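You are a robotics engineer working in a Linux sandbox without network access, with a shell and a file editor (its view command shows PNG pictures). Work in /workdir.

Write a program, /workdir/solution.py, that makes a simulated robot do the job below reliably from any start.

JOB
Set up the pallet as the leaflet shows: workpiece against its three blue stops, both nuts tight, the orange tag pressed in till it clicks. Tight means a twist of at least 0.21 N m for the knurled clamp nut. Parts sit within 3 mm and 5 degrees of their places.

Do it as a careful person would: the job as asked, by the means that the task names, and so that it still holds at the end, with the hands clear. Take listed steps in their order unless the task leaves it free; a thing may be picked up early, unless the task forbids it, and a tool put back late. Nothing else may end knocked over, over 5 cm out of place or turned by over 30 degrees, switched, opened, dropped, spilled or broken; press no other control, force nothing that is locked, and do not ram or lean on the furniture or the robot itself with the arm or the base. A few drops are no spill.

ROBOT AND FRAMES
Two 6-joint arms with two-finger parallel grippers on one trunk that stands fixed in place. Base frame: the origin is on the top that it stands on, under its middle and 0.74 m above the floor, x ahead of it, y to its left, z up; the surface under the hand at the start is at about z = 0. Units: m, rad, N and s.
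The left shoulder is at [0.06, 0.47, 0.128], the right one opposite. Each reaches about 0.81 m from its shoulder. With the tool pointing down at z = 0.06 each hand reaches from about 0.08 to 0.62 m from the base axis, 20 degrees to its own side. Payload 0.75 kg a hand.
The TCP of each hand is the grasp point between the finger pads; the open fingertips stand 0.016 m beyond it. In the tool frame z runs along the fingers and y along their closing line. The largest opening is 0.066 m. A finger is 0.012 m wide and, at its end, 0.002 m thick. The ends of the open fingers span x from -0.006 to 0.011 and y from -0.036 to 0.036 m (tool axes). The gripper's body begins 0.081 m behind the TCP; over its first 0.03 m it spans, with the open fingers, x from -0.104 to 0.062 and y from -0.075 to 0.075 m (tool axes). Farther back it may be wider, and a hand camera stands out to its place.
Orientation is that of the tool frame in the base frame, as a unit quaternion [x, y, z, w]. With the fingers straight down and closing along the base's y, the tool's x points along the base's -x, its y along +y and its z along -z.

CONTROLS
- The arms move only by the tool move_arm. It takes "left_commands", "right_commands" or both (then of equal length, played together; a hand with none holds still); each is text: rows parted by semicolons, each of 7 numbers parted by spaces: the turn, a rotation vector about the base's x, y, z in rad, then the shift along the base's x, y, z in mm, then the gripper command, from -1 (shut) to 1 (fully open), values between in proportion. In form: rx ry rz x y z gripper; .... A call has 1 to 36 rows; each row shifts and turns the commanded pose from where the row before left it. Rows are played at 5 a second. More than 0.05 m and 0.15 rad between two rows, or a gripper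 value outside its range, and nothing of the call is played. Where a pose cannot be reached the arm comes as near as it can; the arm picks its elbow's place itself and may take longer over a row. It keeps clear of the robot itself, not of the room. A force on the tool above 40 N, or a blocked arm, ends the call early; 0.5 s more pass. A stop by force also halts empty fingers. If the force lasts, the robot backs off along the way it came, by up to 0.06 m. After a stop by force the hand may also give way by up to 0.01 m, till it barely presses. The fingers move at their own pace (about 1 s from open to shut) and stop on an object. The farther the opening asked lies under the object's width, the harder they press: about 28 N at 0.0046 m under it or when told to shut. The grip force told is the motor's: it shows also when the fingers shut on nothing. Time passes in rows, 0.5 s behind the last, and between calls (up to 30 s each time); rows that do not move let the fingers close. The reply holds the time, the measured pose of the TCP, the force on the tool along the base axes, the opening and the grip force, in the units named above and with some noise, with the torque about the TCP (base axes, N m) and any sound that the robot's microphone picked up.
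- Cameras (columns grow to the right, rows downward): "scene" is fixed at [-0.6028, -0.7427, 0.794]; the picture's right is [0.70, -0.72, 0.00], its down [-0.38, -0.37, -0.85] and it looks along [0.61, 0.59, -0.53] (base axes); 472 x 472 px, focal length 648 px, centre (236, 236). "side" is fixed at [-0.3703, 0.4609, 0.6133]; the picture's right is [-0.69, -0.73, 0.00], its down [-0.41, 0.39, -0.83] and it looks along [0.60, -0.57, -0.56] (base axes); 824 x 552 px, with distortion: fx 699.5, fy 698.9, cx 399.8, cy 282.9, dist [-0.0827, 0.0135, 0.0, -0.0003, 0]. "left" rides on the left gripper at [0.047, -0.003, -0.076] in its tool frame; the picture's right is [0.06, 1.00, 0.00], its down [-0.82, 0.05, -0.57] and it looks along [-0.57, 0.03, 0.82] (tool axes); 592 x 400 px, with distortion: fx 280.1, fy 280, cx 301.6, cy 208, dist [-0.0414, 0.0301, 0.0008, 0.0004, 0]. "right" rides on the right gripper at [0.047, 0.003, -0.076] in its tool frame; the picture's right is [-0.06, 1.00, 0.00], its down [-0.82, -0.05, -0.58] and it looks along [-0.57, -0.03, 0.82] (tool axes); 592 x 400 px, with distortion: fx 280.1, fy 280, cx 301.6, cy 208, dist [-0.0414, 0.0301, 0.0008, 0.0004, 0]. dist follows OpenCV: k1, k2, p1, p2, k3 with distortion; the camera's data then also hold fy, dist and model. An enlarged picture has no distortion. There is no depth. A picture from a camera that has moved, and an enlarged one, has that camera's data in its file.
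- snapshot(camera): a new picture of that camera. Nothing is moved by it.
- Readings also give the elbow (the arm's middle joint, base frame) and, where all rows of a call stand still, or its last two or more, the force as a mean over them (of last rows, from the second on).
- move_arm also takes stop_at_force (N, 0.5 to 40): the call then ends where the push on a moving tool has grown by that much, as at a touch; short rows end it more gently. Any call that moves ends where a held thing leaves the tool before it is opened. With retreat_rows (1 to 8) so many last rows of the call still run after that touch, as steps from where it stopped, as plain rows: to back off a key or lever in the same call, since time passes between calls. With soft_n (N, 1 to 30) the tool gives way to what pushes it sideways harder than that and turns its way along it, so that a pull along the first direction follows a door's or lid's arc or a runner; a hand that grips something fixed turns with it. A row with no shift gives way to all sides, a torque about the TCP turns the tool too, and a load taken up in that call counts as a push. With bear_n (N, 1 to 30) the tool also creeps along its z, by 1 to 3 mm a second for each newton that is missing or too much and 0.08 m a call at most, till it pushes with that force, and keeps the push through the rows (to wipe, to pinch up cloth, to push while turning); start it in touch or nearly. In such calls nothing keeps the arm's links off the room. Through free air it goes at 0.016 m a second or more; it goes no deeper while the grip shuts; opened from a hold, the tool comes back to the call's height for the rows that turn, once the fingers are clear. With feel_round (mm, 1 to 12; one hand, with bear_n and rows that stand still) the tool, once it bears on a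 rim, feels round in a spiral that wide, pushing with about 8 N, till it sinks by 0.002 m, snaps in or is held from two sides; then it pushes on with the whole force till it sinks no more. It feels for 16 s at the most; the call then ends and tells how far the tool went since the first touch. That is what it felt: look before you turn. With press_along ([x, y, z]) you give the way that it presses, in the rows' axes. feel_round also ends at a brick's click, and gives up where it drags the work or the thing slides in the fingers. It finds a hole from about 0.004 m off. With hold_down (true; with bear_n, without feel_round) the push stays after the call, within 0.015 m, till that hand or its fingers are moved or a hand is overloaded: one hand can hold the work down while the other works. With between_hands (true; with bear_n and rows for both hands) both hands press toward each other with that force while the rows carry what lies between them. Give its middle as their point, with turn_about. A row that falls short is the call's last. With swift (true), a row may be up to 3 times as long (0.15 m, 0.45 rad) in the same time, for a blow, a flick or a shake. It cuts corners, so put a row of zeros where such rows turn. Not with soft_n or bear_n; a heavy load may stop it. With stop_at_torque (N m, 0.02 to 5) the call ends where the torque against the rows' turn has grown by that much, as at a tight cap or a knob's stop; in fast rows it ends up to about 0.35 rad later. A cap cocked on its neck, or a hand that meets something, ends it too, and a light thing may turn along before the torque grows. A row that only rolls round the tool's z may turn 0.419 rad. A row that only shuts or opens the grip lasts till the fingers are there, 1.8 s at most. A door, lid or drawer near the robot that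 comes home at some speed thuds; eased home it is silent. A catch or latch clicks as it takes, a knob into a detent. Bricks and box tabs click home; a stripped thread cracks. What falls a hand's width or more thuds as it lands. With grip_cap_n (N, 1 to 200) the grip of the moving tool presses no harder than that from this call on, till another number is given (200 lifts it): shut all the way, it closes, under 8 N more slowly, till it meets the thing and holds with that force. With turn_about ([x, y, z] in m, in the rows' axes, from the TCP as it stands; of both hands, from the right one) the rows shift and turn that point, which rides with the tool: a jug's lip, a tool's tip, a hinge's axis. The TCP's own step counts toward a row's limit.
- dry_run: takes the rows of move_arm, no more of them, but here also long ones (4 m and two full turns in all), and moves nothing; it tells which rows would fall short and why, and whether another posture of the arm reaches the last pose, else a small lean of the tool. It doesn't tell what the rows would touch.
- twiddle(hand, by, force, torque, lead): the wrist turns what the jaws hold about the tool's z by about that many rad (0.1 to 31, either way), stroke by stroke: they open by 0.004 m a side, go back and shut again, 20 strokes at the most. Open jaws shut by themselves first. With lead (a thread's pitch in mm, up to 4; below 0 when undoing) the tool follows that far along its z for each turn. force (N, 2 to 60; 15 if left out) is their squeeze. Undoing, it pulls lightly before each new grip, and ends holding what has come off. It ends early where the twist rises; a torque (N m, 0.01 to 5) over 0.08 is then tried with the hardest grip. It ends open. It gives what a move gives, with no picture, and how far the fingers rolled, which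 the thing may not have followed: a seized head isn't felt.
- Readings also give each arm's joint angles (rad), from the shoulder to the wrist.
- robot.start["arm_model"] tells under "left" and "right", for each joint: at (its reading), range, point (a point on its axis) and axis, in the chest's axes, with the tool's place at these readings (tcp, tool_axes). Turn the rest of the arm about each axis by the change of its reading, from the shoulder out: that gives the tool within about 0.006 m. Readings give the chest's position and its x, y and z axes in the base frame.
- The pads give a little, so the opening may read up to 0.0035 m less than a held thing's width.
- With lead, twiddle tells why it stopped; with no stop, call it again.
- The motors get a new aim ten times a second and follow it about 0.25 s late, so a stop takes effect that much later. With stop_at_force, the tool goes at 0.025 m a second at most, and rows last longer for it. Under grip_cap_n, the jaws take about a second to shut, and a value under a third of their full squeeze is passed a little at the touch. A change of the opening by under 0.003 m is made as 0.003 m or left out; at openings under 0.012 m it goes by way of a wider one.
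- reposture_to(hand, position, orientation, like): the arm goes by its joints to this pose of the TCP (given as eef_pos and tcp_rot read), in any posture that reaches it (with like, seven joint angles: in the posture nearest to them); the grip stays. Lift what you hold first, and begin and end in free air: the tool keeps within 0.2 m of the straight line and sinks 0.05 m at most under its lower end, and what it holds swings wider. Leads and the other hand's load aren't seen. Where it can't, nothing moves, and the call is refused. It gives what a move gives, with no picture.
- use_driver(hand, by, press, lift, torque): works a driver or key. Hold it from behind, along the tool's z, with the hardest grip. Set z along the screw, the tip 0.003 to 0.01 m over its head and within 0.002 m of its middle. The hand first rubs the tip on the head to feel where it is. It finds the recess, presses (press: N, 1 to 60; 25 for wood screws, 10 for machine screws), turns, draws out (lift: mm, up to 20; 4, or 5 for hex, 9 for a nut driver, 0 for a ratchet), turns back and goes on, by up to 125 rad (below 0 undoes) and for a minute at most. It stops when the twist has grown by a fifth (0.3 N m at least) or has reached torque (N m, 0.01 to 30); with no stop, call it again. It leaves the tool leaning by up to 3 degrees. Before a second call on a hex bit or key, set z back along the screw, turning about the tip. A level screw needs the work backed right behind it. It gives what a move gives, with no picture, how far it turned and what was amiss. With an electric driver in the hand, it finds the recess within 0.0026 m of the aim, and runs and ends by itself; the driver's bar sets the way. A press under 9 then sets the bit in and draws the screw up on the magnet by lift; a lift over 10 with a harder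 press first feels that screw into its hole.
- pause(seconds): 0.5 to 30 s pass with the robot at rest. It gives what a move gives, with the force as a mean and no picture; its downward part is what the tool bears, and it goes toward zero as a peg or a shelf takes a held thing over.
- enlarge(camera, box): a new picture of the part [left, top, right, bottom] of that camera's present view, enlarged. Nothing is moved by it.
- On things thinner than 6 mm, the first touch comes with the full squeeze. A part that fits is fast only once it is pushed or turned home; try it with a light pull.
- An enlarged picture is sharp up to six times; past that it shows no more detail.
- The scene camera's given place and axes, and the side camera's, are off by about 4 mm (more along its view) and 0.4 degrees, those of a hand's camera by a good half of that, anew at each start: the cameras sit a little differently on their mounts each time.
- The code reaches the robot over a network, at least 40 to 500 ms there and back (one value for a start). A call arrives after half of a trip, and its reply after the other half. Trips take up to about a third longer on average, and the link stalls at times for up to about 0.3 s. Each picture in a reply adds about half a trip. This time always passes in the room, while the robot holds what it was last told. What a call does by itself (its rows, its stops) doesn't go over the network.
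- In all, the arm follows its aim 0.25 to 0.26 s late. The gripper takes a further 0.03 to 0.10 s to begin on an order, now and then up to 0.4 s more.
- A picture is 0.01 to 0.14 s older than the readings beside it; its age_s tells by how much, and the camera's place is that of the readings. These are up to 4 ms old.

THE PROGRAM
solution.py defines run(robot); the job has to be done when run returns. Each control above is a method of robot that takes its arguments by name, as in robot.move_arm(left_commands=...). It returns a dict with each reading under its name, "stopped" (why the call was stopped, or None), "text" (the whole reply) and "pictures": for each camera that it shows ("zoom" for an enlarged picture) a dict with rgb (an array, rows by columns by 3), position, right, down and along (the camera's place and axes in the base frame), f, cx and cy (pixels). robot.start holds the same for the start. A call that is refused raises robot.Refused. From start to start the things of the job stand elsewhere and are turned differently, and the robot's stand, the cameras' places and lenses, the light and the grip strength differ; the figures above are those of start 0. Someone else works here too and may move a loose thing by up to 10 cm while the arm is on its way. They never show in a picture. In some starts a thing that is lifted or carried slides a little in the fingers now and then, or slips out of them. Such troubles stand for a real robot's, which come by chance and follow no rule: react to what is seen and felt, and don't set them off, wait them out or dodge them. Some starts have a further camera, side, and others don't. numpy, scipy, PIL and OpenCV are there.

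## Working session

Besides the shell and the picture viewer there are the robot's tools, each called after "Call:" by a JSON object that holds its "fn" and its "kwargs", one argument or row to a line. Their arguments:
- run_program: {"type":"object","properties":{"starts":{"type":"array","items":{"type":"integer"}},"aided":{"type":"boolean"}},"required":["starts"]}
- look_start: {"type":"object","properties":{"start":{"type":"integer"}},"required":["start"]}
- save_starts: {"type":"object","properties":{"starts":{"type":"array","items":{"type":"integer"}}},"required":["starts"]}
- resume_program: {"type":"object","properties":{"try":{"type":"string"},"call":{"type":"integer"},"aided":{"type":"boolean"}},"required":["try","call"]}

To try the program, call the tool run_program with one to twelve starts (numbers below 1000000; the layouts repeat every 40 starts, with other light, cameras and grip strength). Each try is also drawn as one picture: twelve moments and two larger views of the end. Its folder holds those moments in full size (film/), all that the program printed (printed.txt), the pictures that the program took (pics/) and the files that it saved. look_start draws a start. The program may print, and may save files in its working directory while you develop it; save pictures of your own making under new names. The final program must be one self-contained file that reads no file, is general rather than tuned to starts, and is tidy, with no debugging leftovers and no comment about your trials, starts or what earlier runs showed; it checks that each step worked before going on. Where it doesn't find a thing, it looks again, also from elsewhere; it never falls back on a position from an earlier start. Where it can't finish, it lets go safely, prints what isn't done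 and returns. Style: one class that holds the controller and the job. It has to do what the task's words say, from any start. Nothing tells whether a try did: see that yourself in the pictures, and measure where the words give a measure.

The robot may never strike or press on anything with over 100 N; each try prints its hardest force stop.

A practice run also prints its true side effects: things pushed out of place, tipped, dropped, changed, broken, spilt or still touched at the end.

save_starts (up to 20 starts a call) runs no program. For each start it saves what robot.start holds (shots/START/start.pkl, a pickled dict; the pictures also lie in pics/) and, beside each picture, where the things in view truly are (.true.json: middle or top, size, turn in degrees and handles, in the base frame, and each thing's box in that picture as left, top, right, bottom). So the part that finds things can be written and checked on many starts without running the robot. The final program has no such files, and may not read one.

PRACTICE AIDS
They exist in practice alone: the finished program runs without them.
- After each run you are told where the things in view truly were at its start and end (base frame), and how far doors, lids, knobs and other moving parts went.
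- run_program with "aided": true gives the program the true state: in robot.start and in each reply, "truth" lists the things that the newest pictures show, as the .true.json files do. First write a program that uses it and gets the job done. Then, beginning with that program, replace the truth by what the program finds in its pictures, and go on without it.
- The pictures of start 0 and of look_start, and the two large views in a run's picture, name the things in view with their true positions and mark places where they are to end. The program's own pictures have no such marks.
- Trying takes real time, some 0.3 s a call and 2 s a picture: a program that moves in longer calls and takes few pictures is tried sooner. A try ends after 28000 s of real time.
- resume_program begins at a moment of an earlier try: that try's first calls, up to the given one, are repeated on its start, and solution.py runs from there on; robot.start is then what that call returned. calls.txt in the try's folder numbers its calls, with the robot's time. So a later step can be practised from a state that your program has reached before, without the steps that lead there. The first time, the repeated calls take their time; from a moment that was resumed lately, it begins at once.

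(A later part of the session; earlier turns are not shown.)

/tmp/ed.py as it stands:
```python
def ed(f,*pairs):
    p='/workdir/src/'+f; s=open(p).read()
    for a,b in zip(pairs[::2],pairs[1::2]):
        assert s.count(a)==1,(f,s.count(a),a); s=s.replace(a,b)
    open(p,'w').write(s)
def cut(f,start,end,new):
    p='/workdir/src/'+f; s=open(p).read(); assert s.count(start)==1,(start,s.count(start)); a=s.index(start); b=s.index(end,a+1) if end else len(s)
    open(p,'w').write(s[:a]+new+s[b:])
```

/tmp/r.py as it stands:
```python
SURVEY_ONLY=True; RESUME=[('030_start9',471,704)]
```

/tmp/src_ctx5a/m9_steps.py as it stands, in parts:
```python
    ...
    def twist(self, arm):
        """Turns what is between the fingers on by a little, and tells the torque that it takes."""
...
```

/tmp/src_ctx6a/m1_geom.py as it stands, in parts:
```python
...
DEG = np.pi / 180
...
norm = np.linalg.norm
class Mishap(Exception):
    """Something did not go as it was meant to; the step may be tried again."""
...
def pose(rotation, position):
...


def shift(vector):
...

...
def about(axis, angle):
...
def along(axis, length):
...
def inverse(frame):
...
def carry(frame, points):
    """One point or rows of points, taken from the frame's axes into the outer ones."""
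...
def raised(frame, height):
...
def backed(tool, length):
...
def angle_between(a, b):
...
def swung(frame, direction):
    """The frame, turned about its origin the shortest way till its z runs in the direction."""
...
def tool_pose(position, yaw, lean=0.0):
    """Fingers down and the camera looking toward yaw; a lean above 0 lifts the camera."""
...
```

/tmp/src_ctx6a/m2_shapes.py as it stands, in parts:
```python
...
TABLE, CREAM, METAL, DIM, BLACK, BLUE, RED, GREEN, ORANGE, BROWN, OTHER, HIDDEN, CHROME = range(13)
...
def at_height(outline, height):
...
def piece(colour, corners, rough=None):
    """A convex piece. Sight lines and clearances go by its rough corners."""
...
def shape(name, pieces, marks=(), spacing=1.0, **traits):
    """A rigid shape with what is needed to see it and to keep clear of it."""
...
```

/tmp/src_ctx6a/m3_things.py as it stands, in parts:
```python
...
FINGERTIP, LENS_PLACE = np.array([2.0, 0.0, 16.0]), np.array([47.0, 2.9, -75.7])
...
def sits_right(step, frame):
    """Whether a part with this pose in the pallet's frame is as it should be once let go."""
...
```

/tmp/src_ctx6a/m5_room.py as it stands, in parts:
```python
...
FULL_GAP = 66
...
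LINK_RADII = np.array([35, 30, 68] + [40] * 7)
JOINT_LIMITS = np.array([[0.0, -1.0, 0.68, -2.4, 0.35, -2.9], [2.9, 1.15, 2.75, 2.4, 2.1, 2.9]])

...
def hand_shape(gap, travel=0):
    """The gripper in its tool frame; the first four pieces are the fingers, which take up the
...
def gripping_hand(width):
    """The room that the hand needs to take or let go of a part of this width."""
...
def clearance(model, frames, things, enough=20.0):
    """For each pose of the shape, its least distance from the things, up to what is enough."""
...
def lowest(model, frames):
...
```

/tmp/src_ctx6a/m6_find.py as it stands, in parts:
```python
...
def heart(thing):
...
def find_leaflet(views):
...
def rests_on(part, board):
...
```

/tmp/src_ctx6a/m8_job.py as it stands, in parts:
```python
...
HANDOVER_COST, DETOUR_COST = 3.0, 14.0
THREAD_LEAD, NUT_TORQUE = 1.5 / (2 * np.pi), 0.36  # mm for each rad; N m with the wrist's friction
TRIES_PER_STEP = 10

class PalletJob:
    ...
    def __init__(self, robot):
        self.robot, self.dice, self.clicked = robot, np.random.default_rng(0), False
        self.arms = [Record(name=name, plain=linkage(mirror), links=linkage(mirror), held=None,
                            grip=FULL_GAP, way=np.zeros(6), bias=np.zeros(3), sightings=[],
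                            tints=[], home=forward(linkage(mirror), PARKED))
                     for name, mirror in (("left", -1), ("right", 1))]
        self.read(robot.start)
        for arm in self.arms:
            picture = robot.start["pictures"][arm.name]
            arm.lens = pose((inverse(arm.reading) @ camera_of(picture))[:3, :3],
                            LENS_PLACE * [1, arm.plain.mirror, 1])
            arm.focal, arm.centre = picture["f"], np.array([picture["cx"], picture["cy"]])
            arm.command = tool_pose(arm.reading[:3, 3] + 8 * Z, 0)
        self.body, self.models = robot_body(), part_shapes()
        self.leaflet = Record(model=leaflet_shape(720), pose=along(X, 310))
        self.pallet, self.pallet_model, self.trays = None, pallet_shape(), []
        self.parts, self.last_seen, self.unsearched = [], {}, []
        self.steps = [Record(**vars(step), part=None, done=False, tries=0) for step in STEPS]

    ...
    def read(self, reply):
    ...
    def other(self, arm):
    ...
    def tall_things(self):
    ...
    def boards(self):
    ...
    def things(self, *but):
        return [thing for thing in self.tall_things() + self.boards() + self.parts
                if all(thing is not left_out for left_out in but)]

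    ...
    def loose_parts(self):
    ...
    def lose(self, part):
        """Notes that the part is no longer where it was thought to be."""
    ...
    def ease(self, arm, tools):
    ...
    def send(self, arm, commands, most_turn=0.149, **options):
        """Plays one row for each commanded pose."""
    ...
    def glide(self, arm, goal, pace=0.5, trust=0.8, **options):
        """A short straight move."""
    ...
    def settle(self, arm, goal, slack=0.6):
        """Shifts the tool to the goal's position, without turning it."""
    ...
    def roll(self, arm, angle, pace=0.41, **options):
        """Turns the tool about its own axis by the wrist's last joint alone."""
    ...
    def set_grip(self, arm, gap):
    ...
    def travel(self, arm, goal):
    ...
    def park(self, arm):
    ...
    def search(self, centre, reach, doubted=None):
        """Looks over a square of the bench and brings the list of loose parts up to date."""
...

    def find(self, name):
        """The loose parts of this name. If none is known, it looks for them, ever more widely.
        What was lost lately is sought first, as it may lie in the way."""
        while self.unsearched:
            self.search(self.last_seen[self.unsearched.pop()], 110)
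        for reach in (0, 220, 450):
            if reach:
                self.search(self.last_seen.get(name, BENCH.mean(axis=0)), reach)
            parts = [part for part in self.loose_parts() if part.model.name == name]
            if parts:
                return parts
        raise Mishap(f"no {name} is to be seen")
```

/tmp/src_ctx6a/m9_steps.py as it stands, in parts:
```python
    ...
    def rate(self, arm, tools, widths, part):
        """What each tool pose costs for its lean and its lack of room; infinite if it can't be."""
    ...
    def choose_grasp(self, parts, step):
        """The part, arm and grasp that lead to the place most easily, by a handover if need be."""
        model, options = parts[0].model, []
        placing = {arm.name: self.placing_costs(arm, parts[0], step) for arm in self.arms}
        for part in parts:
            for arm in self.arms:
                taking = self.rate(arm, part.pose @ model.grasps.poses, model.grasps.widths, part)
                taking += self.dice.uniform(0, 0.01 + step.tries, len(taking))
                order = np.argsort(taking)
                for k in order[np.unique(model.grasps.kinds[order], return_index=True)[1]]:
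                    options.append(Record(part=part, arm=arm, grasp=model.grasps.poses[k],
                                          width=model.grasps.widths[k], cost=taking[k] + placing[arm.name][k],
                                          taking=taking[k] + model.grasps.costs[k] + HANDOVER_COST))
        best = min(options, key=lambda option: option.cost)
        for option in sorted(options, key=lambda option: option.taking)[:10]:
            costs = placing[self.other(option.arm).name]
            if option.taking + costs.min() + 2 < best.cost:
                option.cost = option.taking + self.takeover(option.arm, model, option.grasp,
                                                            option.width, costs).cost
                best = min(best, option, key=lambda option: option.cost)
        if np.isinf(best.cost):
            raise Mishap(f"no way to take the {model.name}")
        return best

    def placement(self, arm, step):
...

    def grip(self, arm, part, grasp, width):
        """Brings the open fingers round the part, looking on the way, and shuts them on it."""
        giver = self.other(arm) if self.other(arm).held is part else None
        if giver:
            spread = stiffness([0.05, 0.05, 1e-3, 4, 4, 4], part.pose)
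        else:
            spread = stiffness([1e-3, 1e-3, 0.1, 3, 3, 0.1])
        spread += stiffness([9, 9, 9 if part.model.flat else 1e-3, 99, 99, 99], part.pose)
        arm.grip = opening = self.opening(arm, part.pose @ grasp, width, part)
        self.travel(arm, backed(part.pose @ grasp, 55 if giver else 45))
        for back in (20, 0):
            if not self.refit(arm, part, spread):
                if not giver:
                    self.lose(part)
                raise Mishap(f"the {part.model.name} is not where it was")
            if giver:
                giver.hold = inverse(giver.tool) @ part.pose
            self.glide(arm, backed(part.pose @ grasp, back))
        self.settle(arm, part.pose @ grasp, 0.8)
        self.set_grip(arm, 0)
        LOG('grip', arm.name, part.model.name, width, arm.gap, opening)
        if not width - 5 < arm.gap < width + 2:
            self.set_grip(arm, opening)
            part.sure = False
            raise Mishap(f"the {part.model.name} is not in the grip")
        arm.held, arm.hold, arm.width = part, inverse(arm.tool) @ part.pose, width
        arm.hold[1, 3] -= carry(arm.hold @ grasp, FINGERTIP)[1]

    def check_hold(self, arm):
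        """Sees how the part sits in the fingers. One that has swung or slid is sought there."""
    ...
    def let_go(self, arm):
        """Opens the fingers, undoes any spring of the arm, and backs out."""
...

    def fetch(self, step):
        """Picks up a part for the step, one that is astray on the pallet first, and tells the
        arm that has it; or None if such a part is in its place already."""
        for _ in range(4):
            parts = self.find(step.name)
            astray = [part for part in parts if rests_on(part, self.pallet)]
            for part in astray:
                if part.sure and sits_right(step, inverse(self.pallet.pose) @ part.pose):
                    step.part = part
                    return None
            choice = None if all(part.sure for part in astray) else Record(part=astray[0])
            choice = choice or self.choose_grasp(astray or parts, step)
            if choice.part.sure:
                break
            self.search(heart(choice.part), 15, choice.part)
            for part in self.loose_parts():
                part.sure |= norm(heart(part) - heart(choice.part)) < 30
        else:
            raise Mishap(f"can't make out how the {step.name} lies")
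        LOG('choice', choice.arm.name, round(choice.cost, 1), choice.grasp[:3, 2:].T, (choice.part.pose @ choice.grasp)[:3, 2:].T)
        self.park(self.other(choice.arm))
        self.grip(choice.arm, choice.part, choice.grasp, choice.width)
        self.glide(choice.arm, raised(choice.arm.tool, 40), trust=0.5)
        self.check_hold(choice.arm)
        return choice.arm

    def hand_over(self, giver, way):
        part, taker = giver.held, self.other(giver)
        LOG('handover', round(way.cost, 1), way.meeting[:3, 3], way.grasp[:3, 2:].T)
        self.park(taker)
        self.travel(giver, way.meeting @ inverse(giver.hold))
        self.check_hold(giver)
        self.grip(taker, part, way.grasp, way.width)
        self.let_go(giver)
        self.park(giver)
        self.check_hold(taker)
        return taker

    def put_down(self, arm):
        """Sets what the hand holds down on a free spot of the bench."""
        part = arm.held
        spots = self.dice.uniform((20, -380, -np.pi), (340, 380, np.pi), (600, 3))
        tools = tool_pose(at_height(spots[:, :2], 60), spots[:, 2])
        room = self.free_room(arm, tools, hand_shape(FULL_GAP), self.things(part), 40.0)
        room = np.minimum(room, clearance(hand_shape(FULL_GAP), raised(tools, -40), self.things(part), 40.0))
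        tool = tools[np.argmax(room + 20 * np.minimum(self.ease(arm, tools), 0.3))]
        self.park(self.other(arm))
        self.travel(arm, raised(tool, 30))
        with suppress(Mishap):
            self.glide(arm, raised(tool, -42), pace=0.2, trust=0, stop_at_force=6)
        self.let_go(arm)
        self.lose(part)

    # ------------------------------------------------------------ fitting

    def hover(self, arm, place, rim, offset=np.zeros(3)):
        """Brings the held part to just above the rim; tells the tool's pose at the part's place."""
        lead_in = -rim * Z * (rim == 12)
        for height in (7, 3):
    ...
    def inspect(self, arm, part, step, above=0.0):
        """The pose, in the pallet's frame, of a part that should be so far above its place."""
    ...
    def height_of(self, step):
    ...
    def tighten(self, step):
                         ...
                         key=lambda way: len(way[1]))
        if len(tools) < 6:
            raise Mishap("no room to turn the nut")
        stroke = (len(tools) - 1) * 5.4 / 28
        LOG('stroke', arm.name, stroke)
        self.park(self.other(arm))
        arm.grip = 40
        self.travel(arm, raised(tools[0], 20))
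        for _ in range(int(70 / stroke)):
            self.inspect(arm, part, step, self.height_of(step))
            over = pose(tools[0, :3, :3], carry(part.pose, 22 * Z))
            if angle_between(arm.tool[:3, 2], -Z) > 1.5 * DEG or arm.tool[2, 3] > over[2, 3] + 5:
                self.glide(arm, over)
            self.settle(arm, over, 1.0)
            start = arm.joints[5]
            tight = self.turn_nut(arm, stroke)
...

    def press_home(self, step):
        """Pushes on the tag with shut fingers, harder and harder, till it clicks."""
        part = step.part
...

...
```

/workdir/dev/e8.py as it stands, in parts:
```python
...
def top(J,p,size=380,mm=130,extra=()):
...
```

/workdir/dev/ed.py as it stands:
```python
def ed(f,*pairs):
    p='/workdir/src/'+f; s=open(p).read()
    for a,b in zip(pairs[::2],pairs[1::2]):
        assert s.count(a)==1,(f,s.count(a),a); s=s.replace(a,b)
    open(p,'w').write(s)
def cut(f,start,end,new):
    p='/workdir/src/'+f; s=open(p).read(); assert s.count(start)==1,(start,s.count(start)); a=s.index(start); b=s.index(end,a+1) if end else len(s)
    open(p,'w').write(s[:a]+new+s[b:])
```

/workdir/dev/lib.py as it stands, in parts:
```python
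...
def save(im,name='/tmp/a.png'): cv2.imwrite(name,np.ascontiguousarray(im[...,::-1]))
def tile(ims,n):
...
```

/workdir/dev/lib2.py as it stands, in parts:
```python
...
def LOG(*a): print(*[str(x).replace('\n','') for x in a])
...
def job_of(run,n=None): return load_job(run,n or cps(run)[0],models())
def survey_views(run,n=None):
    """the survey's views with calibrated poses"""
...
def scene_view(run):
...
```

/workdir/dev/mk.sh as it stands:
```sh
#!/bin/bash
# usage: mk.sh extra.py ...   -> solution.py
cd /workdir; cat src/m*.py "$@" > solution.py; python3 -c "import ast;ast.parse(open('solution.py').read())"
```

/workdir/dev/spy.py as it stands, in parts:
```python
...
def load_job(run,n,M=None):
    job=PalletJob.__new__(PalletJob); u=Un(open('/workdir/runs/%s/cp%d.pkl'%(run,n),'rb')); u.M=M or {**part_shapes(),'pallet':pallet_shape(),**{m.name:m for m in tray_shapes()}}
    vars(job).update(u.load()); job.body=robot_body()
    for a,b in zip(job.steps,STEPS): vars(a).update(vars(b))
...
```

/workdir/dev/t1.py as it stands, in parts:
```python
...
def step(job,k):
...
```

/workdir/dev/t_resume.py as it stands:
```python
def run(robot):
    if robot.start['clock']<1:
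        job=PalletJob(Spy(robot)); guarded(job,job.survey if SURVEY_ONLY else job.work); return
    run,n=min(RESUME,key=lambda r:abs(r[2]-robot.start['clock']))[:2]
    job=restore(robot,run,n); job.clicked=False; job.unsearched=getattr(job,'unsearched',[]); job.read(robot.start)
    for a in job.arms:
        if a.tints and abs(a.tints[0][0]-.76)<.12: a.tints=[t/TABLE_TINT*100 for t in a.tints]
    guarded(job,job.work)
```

```bash
cd /workdir; python3 - <<'EOF'
exec(open('dev/ed.py').read())
ed('m5_room.py',"0.35, -2.9], [2.9, 1.15, 2.75, 2.4, 2.1, 2.9]])","0.35, -2.98], [2.9, 1.15, 2.75, 2.4, 2.1, 2.98]])")
EOF
grep -n "twist\|CP\|!!" runs/030_start10/trace.txt | cut -c1-260 | tail -32; ls runs/030_start10/cp*; grep -n "CP" runs/030_start10/trace.txt | sed -n 17,24p
```

```text
222:315 t467 CP mishap the datum ball is not where it was
229:323 t490 CP mishap the datum ball is not where it was
235:334 t521 !! stopped in row 9 (left hand): the force on the tool changed by as much as was asked; the commanded pose now lies on the row's line, as far along as the tool got
236:338 t526 CP mishap the datum ball has shifted in the fingers
258:378 t590 CP done datum ball
261:380 t597 CP mishap the heel post is not where it was
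281:404 t632 CP done heel post
302:442 t688 CP done heel post
318:466 t725 CP done workpiece
338:489 t753 CP done strap
358:513 t782 CP done strap
378:537 t813 CP done washer
398:562 t846 CP done washer
422:596 t954 !! fingers rolled: 14.992 | strokes: 6
428:605 t1030 !! fingers rolled: 14.992 | strokes: 7
434:613 t1089 !! fingers rolled: 11.205 | strokes: 6 | stopped: the twist at the wrist rose to the torque asked for
435:613 t1089 twiddle the twist at the wrist rose to the torque asked for [111.32 -69.95  98.69] 43.5
440:621 t1098 twist 0.22 27.900000000000002
441:623 t1148 !! fingers rolled: 5.812 | strokes: 4 | stopped: the twist at the wrist rose to the torque asked for
442:623 t1148 twiddle the twist at the wrist rose to the torque asked for [111.94 -69.11  98.24] 65.60000000000001
447:634 t1161 twist 0.31 27.900000000000002
448:636 t1164 CP done nut
449:636 t1164 CP mishap no way to take the nut
450:639 t1171 CP mishap no way to take the nut
451:640 t1173 CP mishap no way to take the nut
452:641 t1175 CP mishap no way to take the nut
453:642 t1177 CP mishap no way to take the nut
454:643 t1179 CP mishap no way to take the nut
455:644 t1181 CP mishap no way to take the nut
456:645 t1183 CP mishap no way to take the nut
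457:646 t1185 CP mishap no way to take the nut
458:647 t1187 CP mishap no way to take the nut
runs/030_start10/cp126.pkl
runs/030_start10/cp149.pkl
runs/030_start10/cp173.pkl
runs/030_start10/cp197.pkl
runs/030_start10/cp234.pkl
runs/030_start10/cp257.pkl
runs/030_start10/cp308.pkl
runs/030_start10/cp315.pkl
runs/030_start10/cp323.pkl
runs/030_start10/cp338.pkl
runs/030_start10/cp378.pkl
runs/030_start10/cp380.pkl
runs/030_start10/cp404.pkl
runs/030_start10/cp442.pkl
runs/030_start10/cp466.pkl
runs/030_start10/cp489.pkl
runs/030_start10/cp50.pkl
runs/030_start10/cp513.pkl
runs/030_start10/cp537.pkl
runs/030_start10/cp562.pkl
runs/030_start10/cp636.pkl
runs/030_start10/cp639.pkl
runs/030_start10/cp640.pkl
runs/030_start10/cp641.pkl
runs/030_start10/cp642.pkl
runs/030_start10/cp643.pkl
runs/030_start10/cp644.pkl
runs/030_start10/cp645.pkl
runs/030_start10/cp646.pkl
runs/030_start10/cp647.pkl
runs/030_start10/cp75.pkl
runs/030_start10/cp98.pkl
302:442 t688 CP done heel post
318:466 t725 CP done workpiece
338:489 t753 CP done strap
358:513 t782 CP done strap
378:537 t813 CP done washer
398:562 t846 CP done washer
448:636 t1164 CP done nut
449:636 t1164 CP mishap no way to take the nut
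```

```bash
cd /workdir; python3 - <<'EOF'
exec(open('dev/ed.py').read())
ed('m8_job.py',"THREAD_LEAD, NUT_TORQUE = 1.5 / (2 * np.pi), 0.36  # mm for each rad; N m with the wrist's friction\n",
"THREAD_LEAD = 1.5 / (2 * np.pi)  # for each radian\nAMPLE_TWIST, LEAST_TWIST = 0.34, 0.28  # N m as read, which includes 0.05 of the wrist's friction\n")
ed('m9_steps.py',
"""        if np.isinf(best.cost):
            raise Mishap(f"no way to take the {model.name}")
        return best
""",'''        return best if np.isfinite(best.cost) else self.pinch(parts[0])

    def pinch(self, part):
        """A grasp at whatever angle, good enough to lift a part out of a tight spot."""
        yaw, lean, aside, depth = self.dice.uniform((-np.pi, -0.6, -1, 1.5), (np.pi, 0.6, 1, 6),
                                                    (2500, 4)).T
        model, axis = part.model, X if part.model.flat else Z
        aside *= max(np.ptp(model.points @ axis) / 2 - 5, 0)
        tools = tool_pose(carry(part.pose, model.centre + np.outer(aside, axis)), yaw, lean)
        tools = tools @ shift(np.outer(depth, Z) - FINGERTIP)
        x, y, z = np.moveaxis(carry(inverse(tools) @ part.pose, model.points) - FINGERTIP, -1, 0)
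        between = (z < 0) & (abs(x - 1) < 6 - 0.3 * z)
        low, high = np.where(between, y, 99).min(axis=1), np.where(between, y, -99).max(axis=1)
        tools, widths = tools @ along(Y, (low + high) / 2), 2 * np.round((high - low) / 2)
        askew = abs(np.sin(2 * angle_between(tools[:, :3, 1], part.pose[:3, :3] @ axis)))
        costs = np.array([self.rate(arm, tools, np.clip(widths, 8, 60), part) for arm in self.arms])
        costs += np.where((widths > 8) & (widths < 61), abs(aside) / 4 + 12 / depth + 4 * askew, np.inf)
        if np.isinf(costs.min()):
            raise Mishap(f"no way to take the {model.name}")
        arm, k = np.unravel_index(costs.argmin(), costs.shape)
        return Record(part=part, arm=self.arms[arm], grasp=inverse(part.pose) @ tools[k],
                      width=widths[k], cost=np.inf)
''',
"""    def grip(self, arm, part, grasp, width):""","""    def grip(self, arm, part, grasp, width, give=5):""",
"if not width - 5 < arm.gap < width + 2:","if not max(width - give, 5) < arm.gap < width + 2:")
cut('m9_steps.py',"    def fetch(self, step):","    def hand_over",'''    def fetch(self, step):
        """Picks up a part for the step, one that is astray on the pallet first, and tells the
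        arm that has it; or None if such a part is in its place already."""
        for _ in range(6):
            parts = self.find(step.name)
            astray = [part for part in parts if rests_on(part, self.pallet)]
            for part in astray:
                if part.sure and sits_right(step, inverse(self.pallet.pose) @ part.pose):
                    step.part = part
                    return None
            choice = None if all(part.sure for part in astray) else Record(part=astray[0])
            choice = choice or self.choose_grasp(astray or parts, step)
            if not choice.part.sure:
                self.look_closely(heart(choice.part), choice.part)
                continue
            LOG('choice', choice.arm.name, round(choice.cost, 1), choice.grasp[:3, 2:].T, (choice.part.pose @ choice.grasp)[:3, 2:].T)
            arm, makeshift = choice.arm, np.isinf(choice.cost)
            self.park(self.other(arm))
            self.grip(arm, choice.part, choice.grasp, choice.width, 40 if makeshift else 5)
            self.glide(arm, raised(arm.tool, 40), trust=0.5)
            if not makeshift:
                self.check_hold(arm)
                return arm
            self.put_down(arm)
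        raise Mishap(f"can't get hold of a {step.name}")

''')
cut('m9_steps.py',"    def put_down(self, arm):","    # ------------------------------------------------------------ fitting",'''    def put_down(self, arm):
        """Sets what the hand holds down on a free spot of the bench, and sees how it lies."""
        part, hand, things = arm.held, hand_shape(FULL_GAP), self.things(arm.held)
        low = arm.tool if arm.tool[2, 2] < -np.cos(40 * DEG) else swung(arm.tool, -Z)
        height = low[2, 3] + 2 - min(lowest(hand, low), lowest(part.model, low @ arm.hold))
        spots = self.dice.uniform((20, -380, -np.pi), (340, 380, np.pi), (1200, 3))
        tools = pose(about(Z, spots[:, 2])[:, :3, :3] @ low[:3, :3], at_height(spots[:, :2], height))
        room = np.min([clearance(hand, tools, things, 45.0), 150 * self.ease(arm, tools),
                       clearance(part.model, tools @ arm.hold, things, 45.0),
                       150 * self.ease(arm, raised(tools, 50))], axis=0)
        tool = tools[room.argmax()]
        LOG('putdown', tool[:3, 3], room.max())
        self.park(self.other(arm))
        self.travel(arm, raised(tool, 45))
        with suppress(Mishap):
            self.glide(arm, tool, pace=0.2, trust=0, stop_at_force=12)
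        self.let_go(arm)
        self.look_closely(carry(tool, FINGERTIP), part)

''')
ed('m8_job.py','''    def find(self, name):''','''    def look_closely(self, centre, doubted):
        """Finds out from several sides how a part lies."""
        self.search(centre, 15, doubted)
        for part in self.loose_parts():
            part.sure |= norm(heart(part) - centre) < 40

    def find(self, name):''')
cut('m9_steps.py',"        for _ in range(int(70 / stroke)):","    def press_home",'''        twists = [0.0]
        while len(twists) < 80 / stroke:
            self.inspect(arm, part, step, self.height_of(step))
            over = pose(tools[0, :3, :3], carry(part.pose, 22 * Z))
            if angle_between(arm.tool[:3, 2], -Z) > 1.5 * DEG or arm.tool[2, 3] > over[2, 3] + 5:
                self.glide(arm, over)
            self.settle(arm, over, 1.0)
            start = arm.joints[5]
            twists.append(self.turn_nut(arm, stroke, snug=twists[-1] > 0.18))
            self.set_grip(arm, 40)
            turned_by = (arm.joints[5] - start) * arm.plain.mirror
            part.pose = raised(part.pose, -min(THREAD_LEAD * turned_by, max(self.height_of(step), 0)))
            if twists[-1] > AMPLE_TWIST or sorted(twists)[-2] > LEAST_TWIST:
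                self.glide(arm, backed(arm.tool, 30), trust=0.5)
                if self.inspect(arm, part, step, self.height_of(step))[2, 3] < step.place[2, 3] + 2:
                    return
                raise Mishap("the nut binds before it is down")
            self.settle(arm, over, 2.0)
            self.roll(arm, -turned_by)
        raise Mishap("the nut won't come tight")

    def turn_nut(self, arm, stroke, snug):
        """One stroke: swift while the nut runs free, then in small steps till the twist is ample
        or the fingers slide off. Tells the greatest twist."""
        self.set_grip(arm, 0)
        if arm.gap < 20:
            raise Mishap("the nut is not in the grip")
        start, end, most = arm.tool, arm.joints[5] * arm.plain.mirror + stroke, 0.0
        if not snug:
            self.send(arm, [raised(arm.command, -THREAD_LEAD * stroke)])
            try:
                self.roll(arm, stroke, stop_at_torque=0.15)
            except Mishap:
                LOG('snug', self.reply['stopped'])
                if "torque" not in self.reply["stopped"]:
                    raise
        for _ in range(14):
            if (most > AMPLE_TWIST or arm.joints[5] * arm.plain.mirror > end - 0.08
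                    or norm((arm.tool - start)[:2, 3]) > 8):
                break
            self.roll(arm, 0.1)
            most = max(most, -np.dot(self.reply[arm.name + "_ft_torque"], arm.reading[:3, 2]))
            LOG('twist', round(-np.dot(self.reply[arm.name + "_ft_torque"], arm.reading[:3, 2]), 2), arm.joints[5].round(3), (arm.tool - start)[:3, 3], self.reply[arm.name + "_ft_force"], round(arm.gap, 1))
        return most

''')
EOF
cat > dev/e10.py <<'EOF'
exec(open('/workdir/dev/e8.py').read().split("if __name__")[0])
ims=[]
for run,name,at in (('032_start1','rest pad',(136,253)),('032_start5','datum ball',(205,94)),('032_start17','rest pad',(102,82)),('030_start4','stop pin',(238,81))):
    J=job_of(run); J.unsearched=[]; p=min(J.parts,key=lambda p:norm(heart(p)[:2]-at)); st=[s for s in J.steps if s.name==name][0]
    if run=='030_start4': J.leaflet=find_leaflet(survey_views('030_start4')[1]+[scene_view('030_start4')])
    t=time.time(); c=J.choose_grasp([p],st); T=p.pose@c.grasp; print(run,c.arm.name,c.cost,c.width,carry(c.grasp,FINGERTIP),T[:3,1],T[:3,2],clearance(gripping_hand(c.width),T,J.things(p)),'%.1fs'%(time.time()-t))
    h=hand_shape(round(c.width)+7); tips=shape('t',[piece(OTHER,[q if q[2]>0 else q for q in [(x,sd*((c.width+7)/2+y),16-s) for s in (0,15) for x in (-1.6-.43*s,8.7+.17*s) for y in (.093*s,1.7+.44*s)]]) for sd in(-1,1)],spacing=0)
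    ims.append(top(J,p,extra=[Record(model=tips,pose=T)]))
J=job_of('030_start10',636); J.unsearched=[]; st=[s for s in J.steps if s.name=='nut'][1]; P=[p for p in J.loose_parts() if p.model.name=='nut']; print(heart(P[0]),P[0].pose[:3,2]); c=J.choose_grasp(P,st); print(c.cost); ims.append(top(J,P[0]))
save(tile(ims,5))
EOF
rm -f /tmp/a.png; python3 dev/e10.py
```

```text
032_start1 left 9.708133763950896 20 [-0.68 -0.39  2.57] [-1.   -0.04  0.  ] [-0.01  0.17 -0.98] [2.76] 0.4s
032_start5 left inf 40.0 [2.93 4.24 8.28] [ 1.    0.04 -0.  ] [-0.  0. -1.] [4.16] 1.9s
032_start17 left inf 28.0 [4.3  0.84 2.61] [ 1.   -0.07  0.  ] [-0.01 -0.14 -0.99] [4.35] 2.9s
030_start4 left inf 20.0 [ 5.67 -0.21  6.85] [-0.99 -0.11 -0.  ] [ 0.01 -0.1  -0.99] [3.24] 3.1s
[ 98.24 381.64  12.  ] [ 0. -0.  1.]Traceback (most recent call last):
  File "/workdir/dev/e10.py", line 9, in <module>
    J=job_of('030_start10',636); J.unsearched=[]; st=[s for s in J.steps if s.name=='nut'][1]; P=[p for p in J.loose_parts() if p.model.name=='nut']; print(heart(P[0]),P[0].pose[:3,2]); c=J.choose_grasp(P,st); print(c.cost); ims.append(top(J,P[0]))
                                                                                                                                                                                            ~~~~~~~~~~~~~~^^^^^^
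  File "/workdir/solution.py", line 1499, in choose_grasp
    costs = self.rate(arm, raised(self.pallet.pose @ places, step.drop) @ inverse(arm.hold),
                                               ^^^^^^^^^^^^^^^^^^^^
  File "/workdir/solution.py", line 1517, in pinch
    room = self.free_room(arm, tool[None], gripping_hand(width), self.surroundings(arm, part), 12.0)[0]
        ^^^^^^^^^^^^^^^^^^^^^^^^^^^^^^^^^^^^^^^^^^^^^^^^
Mishap: no way to take the nut
```

View /tmp/a.png

```text
The path /tmp/a.png does not exist. Please provide a valid path.
```

```bash
cd /workdir; python3 - <<'EOF'
exec(open('dev/ed.py').read())
ed('m9_steps.py','''        if np.isinf(costs.min()):
            raise Mishap(f"no way to take the {model.name}")
        arm, k =''','''        if np.isinf(costs.min()):
            self.lose(part)
            self.clutter.append(part)
            raise Mishap(f"no way to take what looks like a {model.name}")
        arm, k =''')
ed('m8_job.py',"self.parts, self.last_seen, self.unsearched = [], {}, []","self.parts, self.clutter, self.last_seen, self.unsearched = [], [], {}, []",
"self.tall_things() + self.boards() + self.parts\n","self.tall_things() + self.boards() + self.parts + self.clutter\n",
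'''        raise Mishap(f"no {name} is to be seen")''','''        self.clutter = []
        raise Mishap(f"no {name} is to be seen")''')
EOF
sed -i 's/vars(job).update(u.load()); job.body=robot_body()/job.clutter=[]; job.unsearched=[]; vars(job).update(u.load()); job.body=robot_body()/' dev/spy.py
sed -i '/030_start10/d' dev/e10.py; sed -i 's/tile(ims,5)/tile(ims,4)/' dev/e10.py; rm -f /tmp/a.png; python3 dev/e10.py
```

```text
032_start1 left 9.708133763950896 20 [-0.68 -0.39  2.57] [-1.   -0.04  0.  ] [-0.01  0.17 -0.98] [2.76] 0.5s
032_start5 left inf 40.0 [2.93 4.24 8.28] [ 1.    0.04 -0.  ] [-0.  0. -1.] [4.16] 1.8s
032_start17 left inf 28.0 [4.3  0.84 2.61] [ 1.   -0.07  0.  ] [-0.01 -0.14 -0.99] [4.35] 2.3s
030_start4 left inf 20.0 [ 5.67 -0.21  6.85] [-0.99 -0.11 -0.  ] [ 0.01 -0.1  -0.99] [3.24] 3.2s
```

View /tmp/a.png

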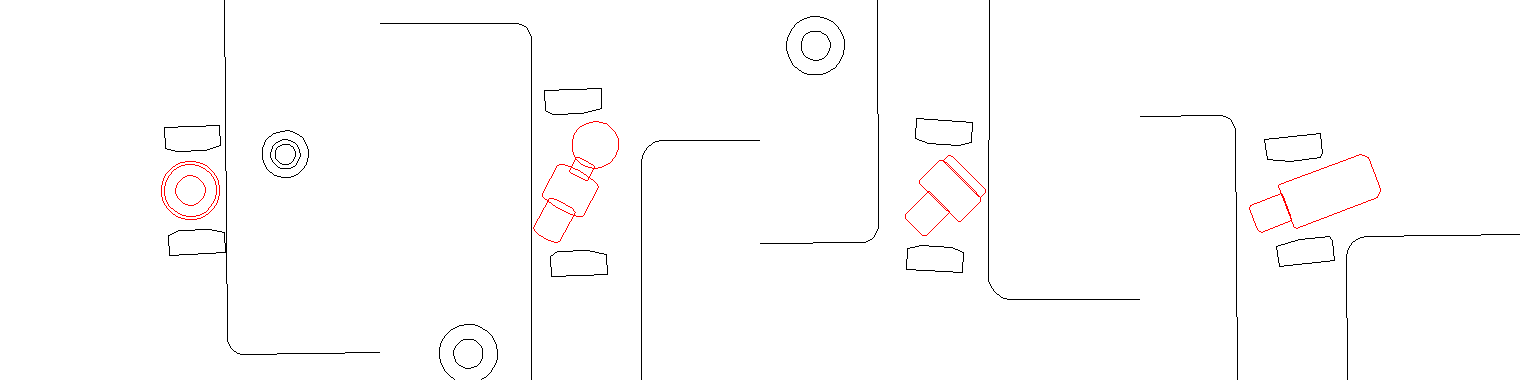

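```bash
cd /workdir; python3 - <<'EOF'
exec(open('dev/ed.py').read())
cut('m9_steps.py',"        between = (z < 0)","        if np.isinf(costs.min()):\n            self.lose",'''        between = np.array([abs(x - 1) < 7 - 0.3 * z, abs(x - 1) < 3.5]) & (z < 0)
        low, high = np.where(between, y, 99).min(axis=2), np.where(between, y, -99).max(axis=2)
        (widths, cores), tools = 2 * np.round((high - low) / 2), tools @ along(Y, (low + high)[0] / 2)
        costs = np.array([self.rate(arm, tools, np.clip(widths, 8, 60), part) for arm in self.arms])
        costs += np.where((cores > 8) & (widths < 61), abs(aside) / 5 + 12 / depth + widths - cores, np.inf)
''')
EOF
rm -f /tmp/a.png; python3 dev/e10.py
```

```text
032_start1 left 9.708133763950896 20 [-0.68 -0.39  2.57] [-1.   -0.04  0.  ] [-0.01  0.17 -0.98] [2.76] 0.6s
032_start5 left inf 42.0 [2.25 4.54 8.26] [-0.99  0.13  0.  ] [ 0.03  0.21 -0.98] [3.75] 2.0s
032_start17 right inf 28.0 [ 4.62  3.95 -0.04] [-1.    0.07 -0.  ] [ 0.    0.06 -1.  ] [5.83] 2.9s
030_start4 left inf 22.0 [ 3.86 -0.36  7.87] [ 0.98 -0.18  0.  ] [-0.01 -0.08 -1.  ] [5.82] 3.0s
```

View /tmp/a.png

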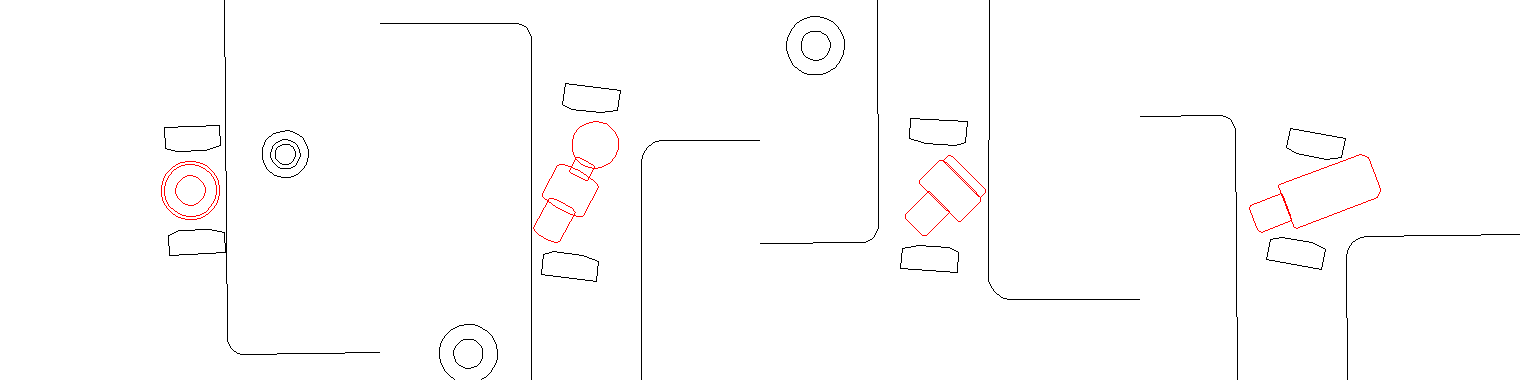

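```bash
cd /workdir; python3 - <<'EOF'
exec(open('dev/ed.py').read())
cut('m9_steps.py',"        x, y, z = np.moveaxis(carry(inverse(tools) @ part.pose","        if np.isinf(costs.min()):\n            self.lose",'''        points = self.dice.permutation(model.edges.points)[:900]
        x, y, z = np.moveaxis(carry(inverse(tools) @ part.pose, points) - FINGERTIP, -1, 0)
        between = np.array([abs(x - 1) < 7 - 0.3 * z, abs(x - 1) < 2]) & (z < 0)
        low, high = np.where(between, y, 99).min(axis=2), np.where(between, y, -99).max(axis=2)
        (spans, cores), tools = high - low, tools @ along(Y, (low + high)[0] / 2)
        widths = np.clip(2 * np.round(spans / 2), 8, 60)
        costs = np.array([self.rate(arm, tools, widths, part) for arm in self.arms])
        costs += np.where((cores > 8) & (spans < 61),
                          abs(aside) / 5 + 12 / depth + spans - cores, np.inf)
''')
EOF
rm -f /tmp/a.png; python3 dev/e10.py
```

```text
032_start1 left 9.708133763950896 20 [-0.68 -0.39  2.57] [-1.   -0.04  0.  ] [-0.01  0.17 -0.98] [2.76] 0.6s
032_start5 left inf 42.0 [2.49 3.74 8.62] [ 0.99 -0.15 -0.  ] [ 0.04  0.28 -0.96] [4.06] 2.3s
032_start17 left inf 28.0 [4.18 0.89 2.21] [ 0.98 -0.2   0.  ] [-0.04 -0.21 -0.98] [2.93] 2.5s
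030_start4 left inf 18.0 [5.87 0.11 2.04] [-0.98 -0.2  -0.  ] [ 0.   -0.02 -1.  ] [2.45] 2.4s
```

View /tmp/a.png

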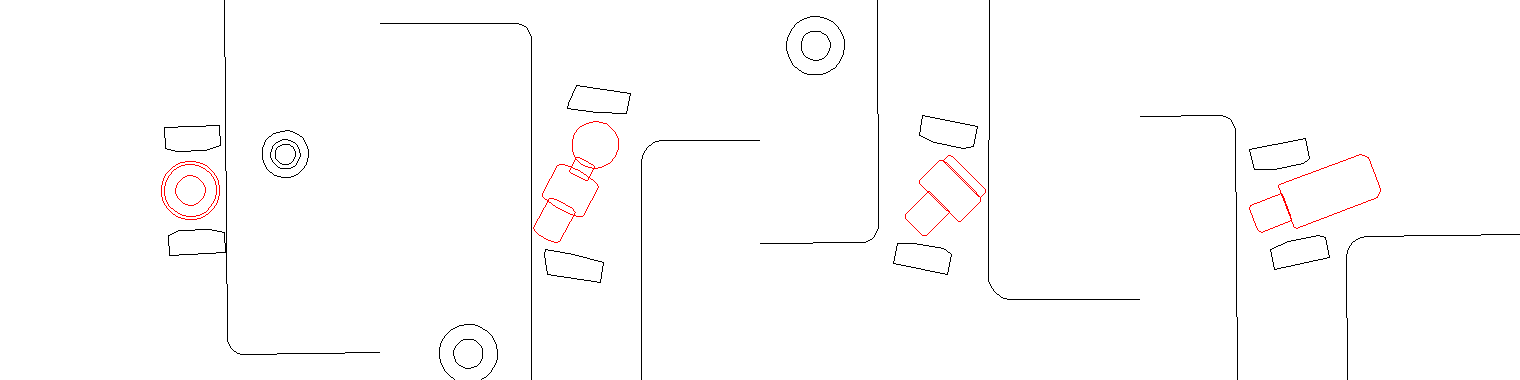

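```bash
cd /workdir; echo "SURVEY_ONLY=False; RESUME=[]" > /tmp/r.py; dev/mk.sh dev/spy.py /tmp/r.py dev/t_resume.py
```

```text
(no output)
```

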